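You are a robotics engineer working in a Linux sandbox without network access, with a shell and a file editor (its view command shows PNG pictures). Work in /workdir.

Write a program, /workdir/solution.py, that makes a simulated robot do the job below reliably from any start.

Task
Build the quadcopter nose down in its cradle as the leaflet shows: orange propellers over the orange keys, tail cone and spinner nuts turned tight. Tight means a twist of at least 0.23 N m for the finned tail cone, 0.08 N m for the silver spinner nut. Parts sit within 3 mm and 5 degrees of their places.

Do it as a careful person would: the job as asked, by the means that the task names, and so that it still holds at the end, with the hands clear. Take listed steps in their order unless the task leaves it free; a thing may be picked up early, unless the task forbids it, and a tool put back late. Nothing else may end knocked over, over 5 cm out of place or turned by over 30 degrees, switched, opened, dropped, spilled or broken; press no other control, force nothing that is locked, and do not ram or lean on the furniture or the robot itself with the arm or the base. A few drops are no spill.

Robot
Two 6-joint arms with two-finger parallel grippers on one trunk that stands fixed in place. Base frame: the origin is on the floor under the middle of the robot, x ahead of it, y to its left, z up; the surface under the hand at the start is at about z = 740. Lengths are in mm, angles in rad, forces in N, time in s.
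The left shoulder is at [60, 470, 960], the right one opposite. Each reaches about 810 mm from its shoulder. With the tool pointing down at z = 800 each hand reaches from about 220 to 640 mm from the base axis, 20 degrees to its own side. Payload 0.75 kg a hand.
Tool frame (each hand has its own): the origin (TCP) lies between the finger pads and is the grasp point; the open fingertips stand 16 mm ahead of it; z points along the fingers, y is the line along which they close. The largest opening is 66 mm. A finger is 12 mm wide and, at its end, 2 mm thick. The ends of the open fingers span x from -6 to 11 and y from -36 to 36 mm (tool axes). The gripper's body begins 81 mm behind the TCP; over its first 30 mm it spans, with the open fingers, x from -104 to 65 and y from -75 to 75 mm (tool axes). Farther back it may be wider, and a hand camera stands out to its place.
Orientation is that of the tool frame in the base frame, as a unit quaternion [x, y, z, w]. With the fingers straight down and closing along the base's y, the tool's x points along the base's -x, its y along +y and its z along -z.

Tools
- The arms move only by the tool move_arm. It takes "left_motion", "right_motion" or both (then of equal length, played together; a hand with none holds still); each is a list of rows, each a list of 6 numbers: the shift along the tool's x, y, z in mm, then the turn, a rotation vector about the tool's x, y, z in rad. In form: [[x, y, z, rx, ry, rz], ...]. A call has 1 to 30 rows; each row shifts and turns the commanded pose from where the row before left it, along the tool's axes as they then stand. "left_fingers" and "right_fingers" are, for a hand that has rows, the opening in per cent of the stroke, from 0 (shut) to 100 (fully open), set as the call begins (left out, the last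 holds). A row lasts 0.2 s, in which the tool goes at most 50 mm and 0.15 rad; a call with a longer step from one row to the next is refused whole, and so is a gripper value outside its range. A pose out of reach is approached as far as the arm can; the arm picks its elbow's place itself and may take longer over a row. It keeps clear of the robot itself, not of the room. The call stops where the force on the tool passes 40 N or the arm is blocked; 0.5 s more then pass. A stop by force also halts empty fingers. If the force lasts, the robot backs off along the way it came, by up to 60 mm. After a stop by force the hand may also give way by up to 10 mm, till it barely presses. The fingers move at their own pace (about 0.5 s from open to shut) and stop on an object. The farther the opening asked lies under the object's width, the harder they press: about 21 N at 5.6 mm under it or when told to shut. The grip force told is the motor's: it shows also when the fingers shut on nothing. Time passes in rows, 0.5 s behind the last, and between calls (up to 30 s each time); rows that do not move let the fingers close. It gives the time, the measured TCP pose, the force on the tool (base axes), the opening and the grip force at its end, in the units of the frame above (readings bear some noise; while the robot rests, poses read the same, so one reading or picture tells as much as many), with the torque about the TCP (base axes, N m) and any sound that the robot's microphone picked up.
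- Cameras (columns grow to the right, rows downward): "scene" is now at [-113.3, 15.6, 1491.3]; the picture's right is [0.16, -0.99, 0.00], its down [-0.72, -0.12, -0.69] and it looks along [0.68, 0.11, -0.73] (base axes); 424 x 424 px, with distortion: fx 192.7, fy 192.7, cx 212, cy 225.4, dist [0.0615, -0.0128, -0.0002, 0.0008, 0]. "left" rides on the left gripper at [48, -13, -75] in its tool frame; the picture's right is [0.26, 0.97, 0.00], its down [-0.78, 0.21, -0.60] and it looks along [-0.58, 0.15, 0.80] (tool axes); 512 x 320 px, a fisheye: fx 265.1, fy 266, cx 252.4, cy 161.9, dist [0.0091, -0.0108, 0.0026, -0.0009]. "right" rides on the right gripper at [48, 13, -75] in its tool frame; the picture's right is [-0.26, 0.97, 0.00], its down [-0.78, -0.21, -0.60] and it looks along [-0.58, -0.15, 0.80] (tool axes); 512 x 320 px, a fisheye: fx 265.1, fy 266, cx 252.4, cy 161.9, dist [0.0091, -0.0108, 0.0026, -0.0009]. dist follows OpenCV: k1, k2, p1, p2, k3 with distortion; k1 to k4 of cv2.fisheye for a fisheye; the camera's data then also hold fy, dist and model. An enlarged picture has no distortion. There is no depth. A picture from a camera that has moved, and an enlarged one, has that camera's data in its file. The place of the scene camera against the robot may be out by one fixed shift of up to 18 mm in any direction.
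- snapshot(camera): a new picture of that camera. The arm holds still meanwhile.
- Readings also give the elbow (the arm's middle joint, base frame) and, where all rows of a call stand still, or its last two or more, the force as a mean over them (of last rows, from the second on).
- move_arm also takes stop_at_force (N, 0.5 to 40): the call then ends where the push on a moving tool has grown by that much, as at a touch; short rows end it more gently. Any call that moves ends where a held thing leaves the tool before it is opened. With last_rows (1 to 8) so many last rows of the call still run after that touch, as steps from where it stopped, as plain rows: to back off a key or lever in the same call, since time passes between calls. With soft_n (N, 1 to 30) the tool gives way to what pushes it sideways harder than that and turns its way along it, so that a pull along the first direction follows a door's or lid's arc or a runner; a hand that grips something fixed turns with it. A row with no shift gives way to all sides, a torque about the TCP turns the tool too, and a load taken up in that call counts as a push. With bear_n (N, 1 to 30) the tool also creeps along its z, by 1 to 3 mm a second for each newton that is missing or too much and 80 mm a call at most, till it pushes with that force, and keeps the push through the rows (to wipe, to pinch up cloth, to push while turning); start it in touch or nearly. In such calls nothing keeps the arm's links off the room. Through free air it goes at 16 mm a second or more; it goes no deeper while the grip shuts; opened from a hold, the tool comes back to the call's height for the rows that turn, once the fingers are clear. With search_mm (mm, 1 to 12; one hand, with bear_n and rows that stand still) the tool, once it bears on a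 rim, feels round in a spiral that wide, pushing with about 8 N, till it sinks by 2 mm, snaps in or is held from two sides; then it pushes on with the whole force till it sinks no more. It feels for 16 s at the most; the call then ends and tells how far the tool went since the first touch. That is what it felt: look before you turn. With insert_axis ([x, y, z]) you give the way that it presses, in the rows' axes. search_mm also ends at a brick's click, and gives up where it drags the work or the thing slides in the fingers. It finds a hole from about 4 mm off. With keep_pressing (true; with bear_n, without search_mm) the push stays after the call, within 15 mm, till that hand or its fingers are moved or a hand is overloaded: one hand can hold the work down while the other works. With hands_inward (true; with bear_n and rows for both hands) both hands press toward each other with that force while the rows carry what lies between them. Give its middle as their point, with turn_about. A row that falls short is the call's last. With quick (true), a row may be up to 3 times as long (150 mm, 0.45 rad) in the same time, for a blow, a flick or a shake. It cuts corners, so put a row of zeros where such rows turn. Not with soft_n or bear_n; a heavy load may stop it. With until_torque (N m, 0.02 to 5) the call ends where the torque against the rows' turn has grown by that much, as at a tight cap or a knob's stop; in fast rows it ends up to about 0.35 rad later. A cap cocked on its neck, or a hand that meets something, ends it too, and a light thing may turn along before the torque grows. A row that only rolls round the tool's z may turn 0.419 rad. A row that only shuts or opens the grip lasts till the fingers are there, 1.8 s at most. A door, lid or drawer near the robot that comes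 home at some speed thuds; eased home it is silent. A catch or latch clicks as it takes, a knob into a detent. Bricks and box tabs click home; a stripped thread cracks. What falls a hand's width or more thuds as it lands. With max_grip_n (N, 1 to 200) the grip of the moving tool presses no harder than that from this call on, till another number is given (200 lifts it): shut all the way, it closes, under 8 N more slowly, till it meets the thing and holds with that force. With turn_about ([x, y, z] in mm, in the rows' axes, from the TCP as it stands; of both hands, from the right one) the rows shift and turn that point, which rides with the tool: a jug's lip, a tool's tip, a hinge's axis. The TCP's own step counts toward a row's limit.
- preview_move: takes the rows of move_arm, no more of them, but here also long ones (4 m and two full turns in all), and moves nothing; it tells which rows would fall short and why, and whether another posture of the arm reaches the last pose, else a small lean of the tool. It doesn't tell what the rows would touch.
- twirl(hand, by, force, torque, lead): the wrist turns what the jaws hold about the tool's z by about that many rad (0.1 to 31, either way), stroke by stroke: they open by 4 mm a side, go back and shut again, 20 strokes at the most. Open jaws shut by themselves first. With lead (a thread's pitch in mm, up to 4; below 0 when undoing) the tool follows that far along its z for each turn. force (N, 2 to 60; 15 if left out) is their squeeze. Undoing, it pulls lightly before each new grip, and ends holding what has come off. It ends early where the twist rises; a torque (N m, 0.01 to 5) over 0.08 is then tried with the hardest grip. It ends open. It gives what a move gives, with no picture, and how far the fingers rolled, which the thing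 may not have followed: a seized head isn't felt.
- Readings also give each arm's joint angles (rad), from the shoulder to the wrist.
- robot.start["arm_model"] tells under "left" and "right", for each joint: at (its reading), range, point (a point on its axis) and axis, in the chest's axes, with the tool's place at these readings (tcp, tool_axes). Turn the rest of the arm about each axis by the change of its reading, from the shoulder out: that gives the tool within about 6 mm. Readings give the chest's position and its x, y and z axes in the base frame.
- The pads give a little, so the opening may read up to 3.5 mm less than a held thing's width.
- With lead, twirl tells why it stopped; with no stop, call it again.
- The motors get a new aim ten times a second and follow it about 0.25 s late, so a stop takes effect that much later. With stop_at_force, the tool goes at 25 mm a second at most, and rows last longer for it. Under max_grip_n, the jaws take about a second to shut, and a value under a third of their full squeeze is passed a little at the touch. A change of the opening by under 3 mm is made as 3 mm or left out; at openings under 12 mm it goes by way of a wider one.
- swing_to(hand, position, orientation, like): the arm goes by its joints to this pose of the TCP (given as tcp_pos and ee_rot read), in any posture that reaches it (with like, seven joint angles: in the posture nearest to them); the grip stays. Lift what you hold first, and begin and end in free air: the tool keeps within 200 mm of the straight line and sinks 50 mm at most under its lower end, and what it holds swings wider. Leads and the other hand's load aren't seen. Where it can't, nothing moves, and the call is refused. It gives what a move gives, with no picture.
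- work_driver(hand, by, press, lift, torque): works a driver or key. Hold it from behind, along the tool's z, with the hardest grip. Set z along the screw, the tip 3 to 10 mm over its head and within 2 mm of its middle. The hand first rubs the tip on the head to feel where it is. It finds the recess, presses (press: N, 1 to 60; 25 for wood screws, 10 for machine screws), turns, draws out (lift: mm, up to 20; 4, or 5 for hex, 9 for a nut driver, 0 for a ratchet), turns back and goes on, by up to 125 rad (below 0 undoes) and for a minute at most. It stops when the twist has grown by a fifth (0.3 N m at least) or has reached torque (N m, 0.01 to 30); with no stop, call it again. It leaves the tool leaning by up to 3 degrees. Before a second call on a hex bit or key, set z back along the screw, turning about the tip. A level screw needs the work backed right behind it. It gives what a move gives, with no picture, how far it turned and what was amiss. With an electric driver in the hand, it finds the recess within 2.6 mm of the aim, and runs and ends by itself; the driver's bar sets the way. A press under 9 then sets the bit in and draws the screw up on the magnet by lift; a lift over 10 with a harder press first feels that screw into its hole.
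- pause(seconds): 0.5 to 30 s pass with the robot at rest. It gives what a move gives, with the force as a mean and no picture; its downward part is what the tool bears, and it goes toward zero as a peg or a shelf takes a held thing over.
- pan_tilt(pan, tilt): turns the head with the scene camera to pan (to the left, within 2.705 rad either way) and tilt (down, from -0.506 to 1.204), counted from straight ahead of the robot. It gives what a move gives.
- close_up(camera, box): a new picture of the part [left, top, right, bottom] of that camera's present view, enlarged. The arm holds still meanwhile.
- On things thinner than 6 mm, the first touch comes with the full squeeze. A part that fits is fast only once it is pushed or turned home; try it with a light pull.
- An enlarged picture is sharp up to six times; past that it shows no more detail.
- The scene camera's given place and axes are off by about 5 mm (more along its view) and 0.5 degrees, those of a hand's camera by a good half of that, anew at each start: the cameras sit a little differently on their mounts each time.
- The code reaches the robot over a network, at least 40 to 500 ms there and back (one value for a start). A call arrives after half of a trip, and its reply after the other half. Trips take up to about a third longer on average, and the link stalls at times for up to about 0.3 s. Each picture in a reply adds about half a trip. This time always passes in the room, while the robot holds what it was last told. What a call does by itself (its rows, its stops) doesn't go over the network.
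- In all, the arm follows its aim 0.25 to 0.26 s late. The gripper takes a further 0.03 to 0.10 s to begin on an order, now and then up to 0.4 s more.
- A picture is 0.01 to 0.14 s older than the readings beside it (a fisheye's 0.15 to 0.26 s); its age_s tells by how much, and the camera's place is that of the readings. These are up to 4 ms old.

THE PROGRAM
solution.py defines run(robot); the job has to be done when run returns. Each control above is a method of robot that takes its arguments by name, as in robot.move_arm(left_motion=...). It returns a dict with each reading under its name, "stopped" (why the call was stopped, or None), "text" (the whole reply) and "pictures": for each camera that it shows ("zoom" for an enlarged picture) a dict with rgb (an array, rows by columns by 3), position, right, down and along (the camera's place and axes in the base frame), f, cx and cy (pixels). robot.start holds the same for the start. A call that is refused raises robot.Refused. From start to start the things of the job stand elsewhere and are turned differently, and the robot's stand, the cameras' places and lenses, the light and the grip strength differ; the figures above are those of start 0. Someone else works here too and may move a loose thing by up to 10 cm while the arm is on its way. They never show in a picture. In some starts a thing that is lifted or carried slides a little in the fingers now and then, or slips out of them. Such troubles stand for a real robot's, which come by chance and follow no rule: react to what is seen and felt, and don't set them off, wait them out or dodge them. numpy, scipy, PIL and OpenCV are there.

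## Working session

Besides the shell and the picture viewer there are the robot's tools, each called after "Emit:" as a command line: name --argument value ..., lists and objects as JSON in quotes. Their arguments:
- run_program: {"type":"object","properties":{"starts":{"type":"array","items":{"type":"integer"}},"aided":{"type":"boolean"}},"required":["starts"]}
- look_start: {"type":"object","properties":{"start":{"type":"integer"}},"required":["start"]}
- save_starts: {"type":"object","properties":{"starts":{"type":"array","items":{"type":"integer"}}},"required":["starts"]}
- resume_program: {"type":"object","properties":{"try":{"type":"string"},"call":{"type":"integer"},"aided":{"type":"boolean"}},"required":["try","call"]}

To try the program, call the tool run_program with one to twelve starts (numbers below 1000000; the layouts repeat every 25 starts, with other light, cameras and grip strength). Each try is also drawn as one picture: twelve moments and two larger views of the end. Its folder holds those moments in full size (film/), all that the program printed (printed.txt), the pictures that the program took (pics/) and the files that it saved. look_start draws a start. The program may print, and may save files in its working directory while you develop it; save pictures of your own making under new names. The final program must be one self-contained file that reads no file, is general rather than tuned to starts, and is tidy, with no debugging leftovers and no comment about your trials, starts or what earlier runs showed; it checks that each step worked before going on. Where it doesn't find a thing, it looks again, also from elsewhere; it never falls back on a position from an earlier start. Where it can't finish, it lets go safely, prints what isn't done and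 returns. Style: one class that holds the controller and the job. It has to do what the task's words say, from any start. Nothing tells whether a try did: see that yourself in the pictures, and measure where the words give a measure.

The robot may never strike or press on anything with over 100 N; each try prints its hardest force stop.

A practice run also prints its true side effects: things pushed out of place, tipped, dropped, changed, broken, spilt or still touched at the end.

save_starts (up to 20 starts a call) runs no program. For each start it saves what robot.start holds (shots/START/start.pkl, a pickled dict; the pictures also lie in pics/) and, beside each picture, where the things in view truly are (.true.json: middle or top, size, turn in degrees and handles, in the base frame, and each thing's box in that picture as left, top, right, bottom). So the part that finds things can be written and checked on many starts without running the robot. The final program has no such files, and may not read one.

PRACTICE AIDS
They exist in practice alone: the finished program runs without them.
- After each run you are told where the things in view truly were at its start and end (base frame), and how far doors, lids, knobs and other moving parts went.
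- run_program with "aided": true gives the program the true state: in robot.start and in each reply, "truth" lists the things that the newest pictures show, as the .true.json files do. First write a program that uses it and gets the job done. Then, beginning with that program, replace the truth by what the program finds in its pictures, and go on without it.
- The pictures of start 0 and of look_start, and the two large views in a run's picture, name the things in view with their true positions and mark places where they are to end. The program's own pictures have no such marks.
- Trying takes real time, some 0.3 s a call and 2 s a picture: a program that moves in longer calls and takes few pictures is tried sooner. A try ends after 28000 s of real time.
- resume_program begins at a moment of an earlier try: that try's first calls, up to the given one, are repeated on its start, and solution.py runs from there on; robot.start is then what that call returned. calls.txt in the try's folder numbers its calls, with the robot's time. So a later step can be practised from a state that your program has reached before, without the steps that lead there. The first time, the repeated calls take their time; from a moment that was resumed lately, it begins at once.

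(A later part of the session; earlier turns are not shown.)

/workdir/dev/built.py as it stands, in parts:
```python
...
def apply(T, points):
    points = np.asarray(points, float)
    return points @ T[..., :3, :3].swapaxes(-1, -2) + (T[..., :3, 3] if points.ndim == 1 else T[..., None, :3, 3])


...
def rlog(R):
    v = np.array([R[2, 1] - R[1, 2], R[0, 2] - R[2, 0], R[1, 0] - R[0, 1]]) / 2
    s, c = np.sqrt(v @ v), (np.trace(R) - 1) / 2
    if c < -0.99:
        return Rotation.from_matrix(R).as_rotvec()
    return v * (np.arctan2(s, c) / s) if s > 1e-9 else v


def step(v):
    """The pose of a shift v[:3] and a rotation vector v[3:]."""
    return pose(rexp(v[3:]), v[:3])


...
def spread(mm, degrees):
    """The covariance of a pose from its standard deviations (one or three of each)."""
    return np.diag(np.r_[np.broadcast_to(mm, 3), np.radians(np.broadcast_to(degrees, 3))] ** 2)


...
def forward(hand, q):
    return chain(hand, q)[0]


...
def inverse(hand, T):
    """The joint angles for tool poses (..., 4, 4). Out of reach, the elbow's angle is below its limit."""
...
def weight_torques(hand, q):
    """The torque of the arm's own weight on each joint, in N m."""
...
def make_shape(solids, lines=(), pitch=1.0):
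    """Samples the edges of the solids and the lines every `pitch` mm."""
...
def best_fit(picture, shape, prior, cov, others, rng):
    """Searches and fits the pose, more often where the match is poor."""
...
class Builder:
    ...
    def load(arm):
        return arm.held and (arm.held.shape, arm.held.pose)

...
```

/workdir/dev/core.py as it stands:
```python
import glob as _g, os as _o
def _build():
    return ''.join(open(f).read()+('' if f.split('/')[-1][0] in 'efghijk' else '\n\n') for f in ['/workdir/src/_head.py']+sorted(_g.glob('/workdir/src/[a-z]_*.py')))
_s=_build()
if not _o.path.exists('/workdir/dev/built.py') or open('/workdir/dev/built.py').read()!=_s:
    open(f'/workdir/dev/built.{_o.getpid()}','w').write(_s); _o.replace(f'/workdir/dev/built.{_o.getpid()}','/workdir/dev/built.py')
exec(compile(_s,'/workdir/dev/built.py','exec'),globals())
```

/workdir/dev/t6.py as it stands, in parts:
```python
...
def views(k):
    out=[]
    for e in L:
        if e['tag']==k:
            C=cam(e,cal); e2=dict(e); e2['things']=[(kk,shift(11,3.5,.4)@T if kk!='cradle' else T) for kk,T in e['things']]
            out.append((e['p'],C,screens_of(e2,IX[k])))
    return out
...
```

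View /workdir/v/a.png

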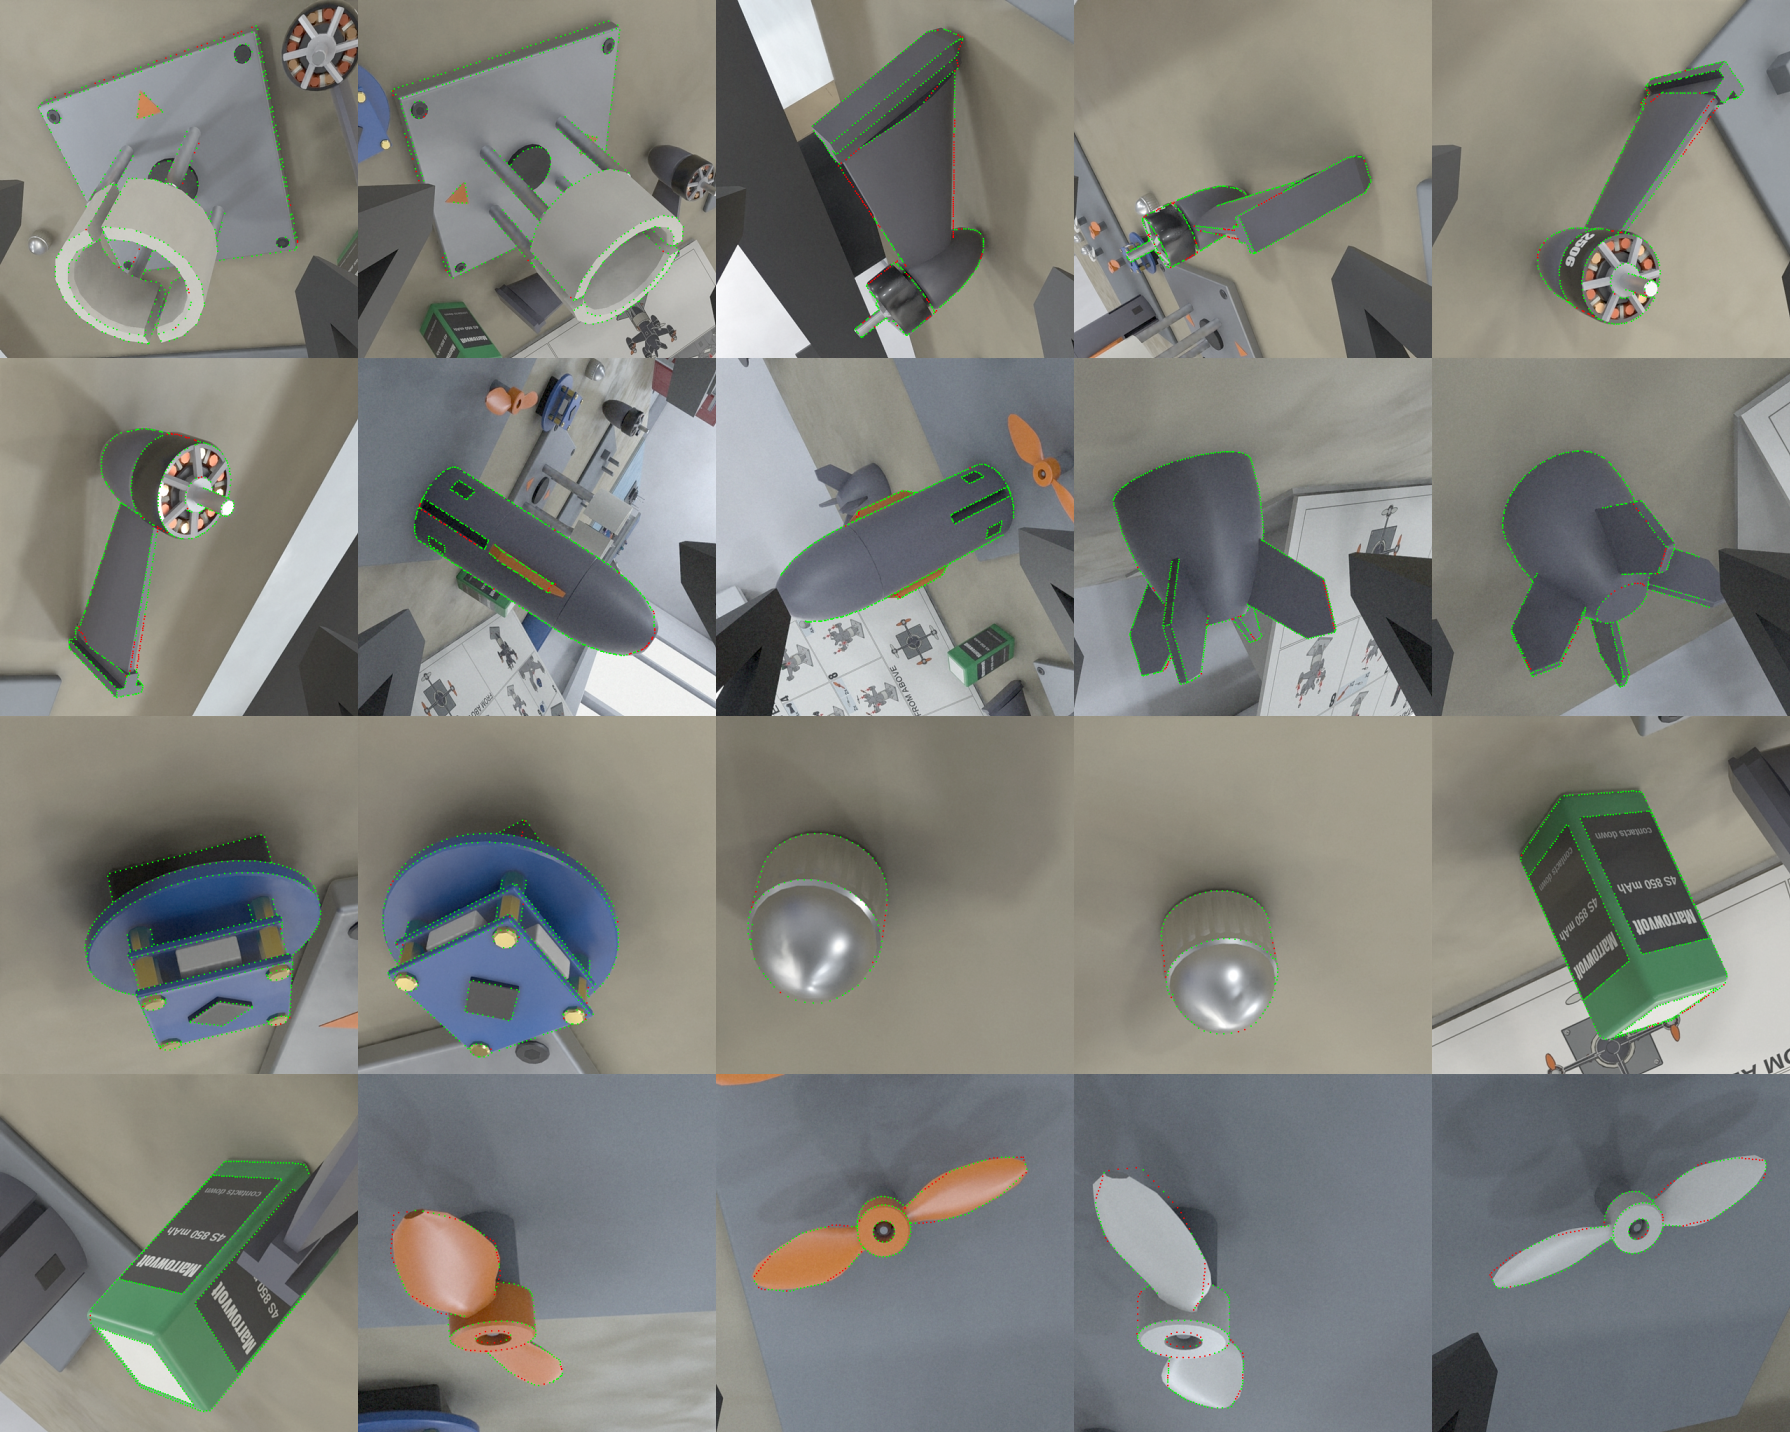

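```bash
cd /workdir/dev; cat > t7.py <<'E'
exec(open('t6.py').read().split("for k in J: W[k]=multi")[0])
Pm,cal,W,M=pickle.load(open('cal12.pkl','rb'))
for k in ('fuselage','cone','controller','pack','cradle'):
    sh=make_shape(*B[k](**Pm[k]))
    for (p,C,o),e in zip(views(k),[e for e in L if e['tag']==k]):
        f=best_fit(p,sh,inv(C)@W[k],spread(2,1),o,rng); Ct=W[k]@inv(f.pose); h=e['cam']; c=cal[h]
        mv=apply(f.pose,sh.middle)-apply(inv(C)@W[k],sh.middle)
        if k!='cradle' or np.abs(mv).max()>0.8: print(k[:4],h[0],f'{f.quality:.2f}','dcam',mv.round(1),'dq',(1000*(inverse(h,Ct@inv(M[h]@step(c[6:])))-e['q']-c[:6])).round(0),'q',e['q'].round(1),'tau',weight_torques(h,e['q'])[1:].round(2))
Mv=pickle.load(open('/workdir/runs/010_start0/moves.pkl','rb'))+pickle.load(open('/workdir/runs/012_start0/moves.pkl','rb'))
for h in HANDS:
  m=[x for x in Mv if x['hand']==h]; tau=np.array([weight_torques(h,x['q']) for x in m]); d=np.array([np.sign(x['last'])*(np.abs(x['last'])>0.001) for x in m]); y=1000*np.array([x['q']-x['cmd'] for x in m])
  for j in range(6):
    k=d[:,j]!=0; A=np.c_[tau[k,j],np.ones(k.sum()),-d[k,j],-d[k,j]*np.abs(tau[k,j])]
    s=np.linalg.lstsq(A,y[k,j],rcond=1e-6)[0]; s2=np.linalg.lstsq(A[:,[0,2]],y[k,j],rcond=1e-6)[0]
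    print(h,j,k.sum(),s,(y[k,j]-A@s).std().round(2),'|',s2,(y[k,j]-A[:,[0,2]]@s2).std().round(2))
E
python3 t7.py
```

```text
fuse r 0.80 dcam [-0.8 -0.2  0.8] dq [-0. -5.  6.  3. -3.  0.] q [ 0.8  0.6  0.9 -0.1  1.7 -0.3] tau [ 8.39  3.76  0.06  0.05 -0.01]
fuse r 0.79 dcam [0.9 0.8 0.2] dq [-0.  5. -9. -5.  4.  1.] q [ 0.1  0.7  1.6  1.2  1.5 -1.5] tau [ 7.63  2.58 -0.44 -0.43  0.05]
fuse r 0.93 dcam [ 0.6  0.9 -0.1] dq [-2. -8.  9.  1. -6. -5.] q [ 1.4  0.7  1.4 -1.1  1.5  0.5] tau [ 8.27  3.17  0.51 -0.28 -0.06]
fuse r 0.80 dcam [ 0.2  0.9 -0.1] dq [ -0. -14.  28.  -1. -18.  -1.] q [ 0.5  0.8  0.7  0.2  1.8 -1. ] tau [ 9.04  3.66 -0.21 -0.04  0.02]
fuse r 0.87 dcam [-0.2 -1.1  0.1] dq [ -1.   5. -15.   3.   8.  -8.] q [ 1.4  0.9  1.1 -1.   1.6  1.2] tau [ 8.91  3.31  0.53 -0.25 -0.05]
fuse r 0.82 dcam [-0.  -0.7 -0.6] dq [-1.  4. -6. -2.  4. -5.] q [ 1.   0.5  1.1 -0.2  1.5  0.9] tau [ 7.98  3.8   0.18  0.09 -0.01]
fuse r 0.83 dcam [ 0.7 -0.6 -1. ] dq [ 1.  6. -7.  2.  2.  1.] q [ 0.1  0.7  1.7  1.2  1.4 -1.8] tau [ 7.37  2.33 -0.4  -0.47  0.04]
fuse r 0.87 dcam [-1.1  0.5 -0.8] dq [ 5.  2.  2. 10.  2. -4.] q [ 0.2  0.4  2.3  1.9  1.1 -2.4] tau [ 5.39  1.63 -0.2  -0.58  0.02]
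cone r 0.88 dcam [-1.5  0.4  1.4] dq [ -1. -23.  46.   3. -27.  -1.] q [ 0.4  1.   0.6  0.1  1.2 -1.4] tau [ 9.88  3.91 -0.13  0.21 -0.02]
cone r 0.85 dcam [ 0.1  0.  -0.5] dq [ -0.  -1.  -8. -24.  -5.  23.] q [ 0.3  0.9  1.5  1.8  0.7 -2.3] tau [ 8.7   3.05 -0.29 -0.4   0.  ]
cone r 0.82 dcam [-0.3  0.1  0.1] dq [ -1.   1.  -4.   8.   5. -11.] q [ 0.6  0.8  1.2 -0.2  0.6  0.7] tau [9.11 3.75 0.1  0.37 0.01]
cone r 0.81 dcam [-2.6 -3.8  1. ] dq [-2. -7.  3. -1. -6. -4.] q [0.5 1.  0.6 0.  1.2 0.9] tau [9.95 3.96 0.05 0.24 0.02]
cone r 0.87 dcam [ 0.   0.7 -0.3] dq [ 1.  0.  0. -2. -3.  4.] q [ 0.2  1.   0.9  0.8  1.  -2.2] tau [ 9.55  3.65 -0.42 -0.   -0.03]
cone r 0.89 dcam [-0.4  0.1  0.3] dq [-0. -2.  4.  1. -1. -1.] q [ 0.3  1.   0.9  0.6  1.  -1.8] tau [ 9.65  3.76 -0.36  0.09 -0.02]
cont l 0.84 dcam [ 0.6 -1.2  0.2] dq [ 0.  2. -7.  2.  6. -1.] q [ 0.9  0.8  1.2  0.2  1.3 -0.8] tau [ 8.77  3.38 -0.14 -0.03  0.01]
cont l 0.86 dcam [-0.1  0.2 -0.6] dq [-2. -2.  5. -2. -6.  1.] q [ 1.3  0.8  1.5 -0.8  1.1  1.5] tau [ 8.14  2.89  0.35 -0.2  -0.02]
cont l 0.88 dcam [-0.1  0.3 -0.4] dq [-1.  2. -2.  1.  1. -3.] q [ 1.1  0.9  1.  -0.3  1.5  2.1] tau [ 9.08  3.34  0.25 -0.18 -0.  ]
cont l 0.82 dcam [ 0.1 -0.  -0.2] dq [ 1. -3.  6. -3. -6.  2.] q [0.8 0.8 1.2 0.4 1.2 1.8] tau [ 8.51  3.32 -0.14 -0.08 -0.01]
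cont l 0.86 dcam [-1.4  0.3 -0.3] dq [-0.  1.  0. -9.  2. 18.] q [ 1.1  0.4  1.9 -0.6  0.5  0.7] tau [ 6.69  2.89  0.13  0.15 -0.01]
cont l 0.84 dcam [ 0.   0.  -0.8] dq [ 2.  2. -3. -2.  1.  2.] q [ 0.9  0.7  1.3  0.2  1.1 -1.5] tau [ 8.33  3.33 -0.14 -0.01  0.  ]
pack l 0.77 dcam [ 0.4 -0.3  0.9] dq [ 1. -7. 11. -0. -8.  1.] q [ 0.6  0.9  0.9  0.1  1.2 -0.1] tau [ 9.43  3.8  -0.09  0.18  0.01]
pack l 0.88 dcam [-0.3  0.3 -0.9] dq [-2.  0.  1. -1. -2. -1.] q [ 1.1  0.9  1.2 -1.   1.2  1.2] tau [ 8.95  3.26  0.45 -0.19 -0.04]
pack l 0.88 dcam [-0.3  0.1  0.3] dq [ -1.   8. -13.  -1.   9.  -1.] q [ 0.3  1.   0.9  0.9  1.4 -1.2] tau [ 9.46  3.48 -0.5  -0.15  0.03]
pack l 0.92 dcam [ 0.1 -0.5  0.8] dq [-0.  0. -4. -0.  6.  3.] q [ 0.6  0.9  0.8  0.2  1.3 -1.3] tau [ 9.46  3.78 -0.18  0.1  -0.01]
pack l 0.87 dcam [-0.   0.3 -0.5] dq [-1.  4. -9.  5.  4. -5.] q [ 1.1  0.9  1.3 -1.2  1.1  2.2] tau [ 8.79  3.03  0.45 -0.3   0.01]
crad r 0.80 dcam [-0.   0.9  0.4] dq [-0.  0.  0.  3.  1. -2.] q [1.  0.7 1.  0.1 1.  0.4] tau [ 9.05  4.03 -0.    0.34  0.02]
left 0 34 [ 0.   -0.98  4.8   0.  ] 2.66 | [0.   4.63] 2.66
left 1 35 [1.97 2.79 0.2  1.6 ] 2.96 | [ 2.04 10.33] 4.02
left 2 36 [ 2.45  4.66  8.15 -0.04] 4.48 | [3.95 7.9 ] 4.6
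left 3 36 [12.97 -0.57  3.02  4.86] 2.94 | [15.94  3.58] 2.97
left 4 31 [11.2  -0.64  0.58  7.66] 3.01 | [11.5   2.36] 3.25
left 5 38 [13.37 -1.22  4.14 36.23] 4.08 | [26.84  4.74] 4.11
right 0 30 [ 0.   -5.21  6.19  0.  ] 4.67 | [0.   5.85] 4.68
right 1 26 [  3.74 -12.63  27.9   -1.79] 7.73 | [ 2.32 13.38] 8.18
right 2 30 [-7.69 27.34 17.17 -3.17] 10.87 | [0.22 5.18] 11.56
right 3 31 [42.58 -3.9   5.13 -8.18] 7.8 | [36.23  4.61] 7.88
right 4 29 [ 28.69  11.61   4.54 -14.88] 8.72 | [20.55  2.84] 9.49
right 5 34 [166.34   1.27   8.    75.61] 12.46 | [174.34   9.67] 12.52
```

```bash
cd /workdir/dev; cat > t8.py <<'E'
from harness import *
Mv=pickle.load(open('/workdir/runs/010_start0/moves.pkl','rb'))+pickle.load(open('/workdir/runs/012_start0/moves.pkl','rb'))
for h in HANDS[::-1]:
  for x in [x for x in Mv if x['hand']==h][:34 if h=='right' else 20]:
    A,B=forward(h,x['q']),forward(h,x['want'])
    print(h[0],x['rows'],'err',(1000*(x['q']-x['want'])).round(0),'last',(1000*x['last']).round(0),'xyz',(A-B)[:3,3].round(1),'rot',(1000*rlog(A[:3,:3]@B[:3,:3].T)).round(0),'q2,4',x['q'][[2,4]].round(1))
E
python3 t8.py
```

```text
r 11 err [ 3. -6.  7. -4. -2. -2.] last [-18. -24.  14.  -2.   3. -18.] xyz [-1.3 -0.6 -1. ] rot [-4. -2.  3.] q2,4 [1.9 1.6]
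r 18 err [ 2. -6.  6.  5. -6.  2.] last [ 12.  21. -15.   2.  -9.   3.] xyz [-1.7  1.   1.9] rot [ 8.  2. -1.] q2,4 [1. 1.]
r 14 err [-1.  4.  3.  1. -2. -4.] last [ -5.  -1.   4.   9.  -1. -38.] xyz [ 0.2 -0.7 -3. ] rot [-2.  2.  1.] q2,4 [1.2 1. ]
r 22 err [-16.   0. -19.  18.   3. -25.] last [ 16.  15.  -3. -30.   1.  42.] xyz [ 8.7 -1.4  3.1] rot [ -4.  10. -17.] q2,4 [1.  1.2]
r 10 err [-11. -12.  14.   4.  -9.  -8.] last [ -4.  -6.  18. -21.  -7.  -5.] xyz [ 4.4 -4.8  0.7] rot [-11.   6.  -6.] q2,4 [1.6 1. ]
r 16 err [ -7.   7. -20.  13.  18. -16.] last [ -2.  -2. -12.  27.   3.  -4.] xyz [ 2.4 -0.7  1.2] rot [-7.  9. -1.] q2,4 [0.9 1.1]
r 15 err [ -7.   3.  -6. -10.  16.   8.] last [ -9.  -2.   5.  15.  -2. -41.] xyz [ 2.5 -4.3 -1. ] rot [-14.   6.  -5.] q2,4 [1.2 1.1]
r 17 err [ -7.  13. -30.  -3.  22.  -4.] last [ -9. -20.  12.  -8.  10.  20.] xyz [ 1.6 -1.7  6.4] rot [-4.  5. -7.] q2,4 [1.9 1.7]
r 13 err [ -3.  10. -27.   0.  22.  -1.] last [ 13.  27. -22.   0.  -1. -11.] xyz [ 1.6 -0.5  3. ] rot [-3.  4. -4.] q2,4 [0.9 1.7]
r 15 err [ -6.  -6.  -3. -12.  -2.  19.] last [-14.   2.  14.  24.  -3. -24.] xyz [ 1.5 -3.3  1.4] rot [-14.   6.  -5.] q2,4 [1.6 1.5]
r 37 err [ -5.  -8.  -5.  11.  -4. -17.] last [  9.  -1.  -1. -18.  -4.  16.] xyz [1.5 0.  2.9] rot [ 3. 15. -1.] q2,4 [1.4 1.5]
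r 17 err [ -4.  29. -21.  -7.  17.   3.] last [-14.   1. -11.  22.   3. -25.] xyz [ 2.4 -3.1 -9.4] rot [-20.  17.  -3.] q2,4 [0.7 1.8]
r 19 err [ -7.  -6.   7.   8.   0. -13.] last [ 12.   1.   6. -18.  -2.  31.] xyz [ 1.8 -3.1  0.3] rot [-9. 13. -3.] q2,4 [1.1 1.6]
r 10 err [ -7.   9. -12.   3.  19.  -6.] last [-12. -11.   1.  24.  -6.  -9.] xyz [ 1.8 -3.2 -1.3] rot [-13.  12.  -5.] q2,4 [1.1 1.5]
r 20 err [ -8.  -8.   4. -13.  -2.  21.] last [-12.   3.   9.  20.  -0. -36.] xyz [ 0.  -4.2  1. ] rot [-14.  14.  -6.] q2,4 [1.7 1.4]
r 6 err [ -8. -21.   1. -28. -15.  31.] last [ 10. -16.  37.  40. -19. -41.] xyz [-0.1 -2.8  3.2] rot [-12.   9.   3.] q2,4 [2.3 1.1]
r 18 err [ -7.   6. -34.  -6.  30.   1.] last [  2.  27. -25.  -1.  -3.   2.] xyz [ 3.3 -4.1  6.6] rot [-5. -0. -4.] q2,4 [0.7 1.2]
r 16 err [ -8. -12.  -1. -32.  -6.  27.] last [  0.  17.  -5.  17.   4. -21.] xyz [ 1.8 -4.3  3.8] rot [-10.   3.  -0.] q2,4 [1.5 0.7]
r 23 err [-6. -4. -7.  5. 11. -8.] last [  4.   2.  -4. -26.  -1.  40.] xyz [ 2.2 -2.6  3.9] rot [-1.  1. -3.] q2,4 [1.2 0.6]
r 6 err [ -6.  -2. -28.  -7.  20.   0.] last [ -2.  14. -35.  12.  36.   8.] xyz [ 4.6 -3.5 10.2] rot [ -1. -12.  -6.] q2,4 [0.6 1.2]
r 23 err [ -6. -14.   2. -19.   4.   9.] last [ -3.  -0.   4.  10.  -2. -36.] xyz [ 1.8 -5.3  5.8] rot [-13.  -7.  -3.] q2,4 [0.9 1. ]
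r 4 err [ -2.   4. -19. -15.  13.  14.] last [  8.  -1.  -5. -21.  -1.  40.] xyz [ 2.  -1.9  2.1] rot [-9.  0. -1.] q2,4 [0.9 1. ]
r 21 err [ -5.  -1.  -1.  12.  13. -18.] last [ 13.   2.  18. -29.   1.  29.] xyz [-0.  -3.2  0.1] rot [-13.  13.  -1.] q2,4 [1.5 1.1]
r 17 err [ -8.  -8.   2. -29.   9.  30.] last [-21.   3.  15.  36.   2. -32.] xyz [-0.3 -5.1  1.1] rot [-15.  13.  -1.] q2,4 [1.9 0.9]
r 16 err [ -5.  -2. -10.   5.  20.  -7.] last [  7.   3. -13. -22.   9.  -1.] xyz [ 0.9 -1.7  4. ] rot [-3.  9. -1.] q2,4 [1.2 1.4]
r 30 err [ -3. -11.   7.   6.   7. -10.] last [ 3. -0.  2. -5. -1. 32.] xyz [-0.1 -3.1  3.4] rot [-6.  6. -2.] q2,4 [1.4 1.3]
r 15 err [ -6.   6. -12.   2.  15.   1.] last [-4.  0. -1.  9. -1. 18.] xyz [ 2.2 -1.4  0.5] rot [-6.  5. -9.] q2,4 [1.3 1.2]
r 21 err [ -4. -11.   7.  10.  15. -15.] last [ -0.  -4.   9.  -1. -12. -27.] xyz [-0.8 -4.1  2. ] rot [-10.   5.   0.] q2,4 [2.  0.3]
r 5 err [-10.  -8. -13.   6.  26. -14.] last [-15.  -5.  -3.  13.  36. -15.] xyz [ 2.8 -1.5  5.9] rot [-1.  7. -0.] q2,4 [2.  0.8]
r 19 err [ -7. -13.   1. -25.   5.  26.] last [  0.  20.   0.  13. -10. -22.] xyz [ 0.6 -4.1  3.3] rot [-14.   4.  -3.] q2,4 [2. 1.]
r 19 err [-6. -7. -1.  1. 13. -6.] last [  1.   6. -13. -25.  12.  -7.] xyz [ 1.2 -2.5  4.4] rot [-3.  5. -4.] q2,4 [1.2 1.6]
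r 31 err [-7. -9.  5.  4. 12. -6.] last [ 2.  0.  0. -2.  0. 30.] xyz [ 0.4 -3.6  3.8] rot [-6.  8. -9.] q2,4 [1.3 1.7]
r 5 err [-4. -8. -1.  6.  5. -8.] last [ 11.  10.  -1. -18.   5.  15.] xyz [ 0.5 -0.3  3.5] rot [ 3.  7. -5.] q2,4 [1.2 1.7]
r 15 err [ 12.  12. -33. -10.  27.   8.] last [-18. -29.  13.  11.  -2. -15.] xyz [0.6 0.6 7.4] rot [-9.  3. -2.] q2,4 [1.9 1.7]
l 11 err [-9. -7.  4. -0.  1. -8.] last [-18. -23.  13.  -2.   3. -18.] xyz [-1.5  2.5 -0. ] rot [ 2. -2.  2.] q2,4 [1.9 1.6]
l 14 err [ 1.  3.  4.  6. -1. -5.] last [ 14.  13.   3.  -9. -18.  -7.] xyz [-1.9  0.5 -3. ] rot [ 4.  8. -3.] q2,4 [2.1 0.7]
l 13 err [-1. -4. -0. -3. -0. -0.] last [-11.  18. -30.  17.  25. -35.] xyz [0.6 0.8 1.7] rot [ 1. -5.  1.] q2,4 [0.8 1.8]
l 22 err [  2. -12.  11.   6.  -1.  -2.] last [ 10.   0.   2. -10.   0.  32.] xyz [-2.3  0.7  2.7] rot [-3.  6. -3.] q2,4 [1.  1.8]
l 27 err [-0.  3.  6. -5. -4.  1.] last [-12.   3.  13.  20.  -9. -28.] xyz [-2.4  0.5 -3. ] rot [ 5.  9. -1.] q2,4 [1.9 1.4]
l 13 err [ 3. -7. 12. -8. -5.  6.] last [ 17. -15.   8. -23. -21.  32.] xyz [-2.6  1.5 -0.6] rot [ 3. -2. -2.] q2,4 [2.2 0.5]
l 14 err [-2. -8.  4. -0. -2.  0.] last [ -6.  17. -29.   5.  27. -29.] xyz [0.3 1.  2.8] rot [-2. -6.  3.] q2,4 [0.8 1.8]
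l 21 err [ 6. -3.  1. -4.  0.  7.] last [ -2. -18.  15.  -5.  -3.  26.] xyz [-0.6 -0.3  0.3] rot [ 2. -2.  2.] q2,4 [1.9 1.6]
l 28 err [-0.  2. -5. -3. -2.  4.] last [  3.   9.  -3.   5.  -1. -26.] xyz [ 1.8 -0.4 -0. ] rot [ 2. -5.  3.] q2,4 [1.6 1.5]
l 13 err [-2. -3. -0. -8.  4.  2.] last [-8. -7. 12.  7. -2. 16.] xyz [-0.5  1.9  0.1] rot [ 6. -0. -3.] q2,4 [2.2 1.5]
l 11 err [-2.  3. -7. -2.  1. -3.] last [  6.   8.  -9. -16.  -0.  28.] xyz [2.2 0.1 0.2] rot [-1. -3. -2.] q2,4 [1.8 1.4]
l 12 err [-3. -0. -2. -3. -4. -4.] last [-10.  13.  -8.   9.  10. -27.] xyz [ 1.   1.4 -0.8] rot [ 1. -7.  1.] q2,4 [1.5 1.8]
l 11 err [-3. -8. 10. -4. -5. -2.] last [ -9. -13.  24.  12. -17.   2.] xyz [-2.8  0.6  0.3] rot [ 5. -1. -0.] q2,4 [2.4 1.2]
l 24 err [-2. -4.  1.  2. -4. -3.] last [ 20.   3.  -7. -14.   7.  34.] xyz [ 0.6 -0.1  0.7] rot [-7.  1.  1.] q2,4 [1.7 1.6]
l 23 err [-1. -2. -2. -2. -1. -6.] last [-7.  0. -2.  8. -0. 21.] xyz [1.1 0.5 0.8] rot [-3. -5. -4.] q2,4 [1.5 1.6]
l 22 err [ 0. -9.  5.  2.  6. -7.] last [  1.  -9.  13.   0. -14. -27.] xyz [-2.2  0.6  0.8] rot [-0.  1. -7.] q2,4 [2.6 0.5]
l 12 err [-2. -1. -0. -5. -2. -1.] last [-10.  21. -24.   4.  31. -19.] xyz [ 0.4  1.5 -0.2] rot [ 4. -3. -1.] q2,4 [1.6 1.8]
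l 14 err [-4. -8.  7. -4. -1.  2.] last [ -8.  -1.  11.   9.  -8. -34.] xyz [-1.5  1.2  1.4] rot [3. 1. 1.] q2,4 [2.1 1.4]
l 24 err [ 0. -4.  7.  2. -3. -1.] last [  0.  11.   6.   1. -17.  -3.] xyz [-1.   0.3  0.5] rot [-2.  1.  1.] q2,4 [1.2 1.3]
l 19 err [ 2. -4.  7.  5. -2. -6.] last [  6.  12.  12. -25.  -0.  35.] xyz [-2.1  0.9 -0.3] rot [ 3.  6. -4.] q2,4 [1.5 1.1]
```

```bash
cd /workdir; ls; ls src dev; wc -l src/* dev/*.py
```

```text
dev
pics
runs
shots
solution.py
src
start0
v
dev:
__pycache__
bot.py
built.py
cal1.pkl
cal1.py
cal12.pkl
cal2.py
cal3.py
core.py
fits.py
harness.py
kin.py
models.py
mont.py
params.json
shapefit.py
show.py
t1.py
t2.py
t3.py
t4.py
t5.py
t6.py
t7.py
t8.py

src:
_head.py
a_geometry.py
b_shapes.py
c_parts.py
c_zkinds.py
d_vision.py
e_estimate.py
f_see.py
g_move.py
    12 src/_head.py
   163 src/a_geometry.py
   182 src/b_shapes.py
   137 src/c_parts.py
     4 src/c_zkinds.py
   214 src/d_vision.py
   132 src/e_estimate.py
   100 src/f_see.py
   145 src/g_move.py
    67 dev/bot.py
  1101 dev/built.py
    15 dev/cal1.py
    39 dev/cal2.py
    23 dev/cal3.py
     7 dev/core.py
     7 dev/fits.py
    66 dev/harness.py
    44 dev/kin.py
    24 dev/models.py
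    15 dev/mont.py
    72 dev/shapefit.py
    11 dev/show.py
     9 dev/t1.py
    14 dev/t2.py
     4 dev/t3.py
    15 dev/t4.py
    31 dev/t5.py
    46 dev/t6.py
    15 dev/t7.py
     6 dev/t8.py
  2720 total
```

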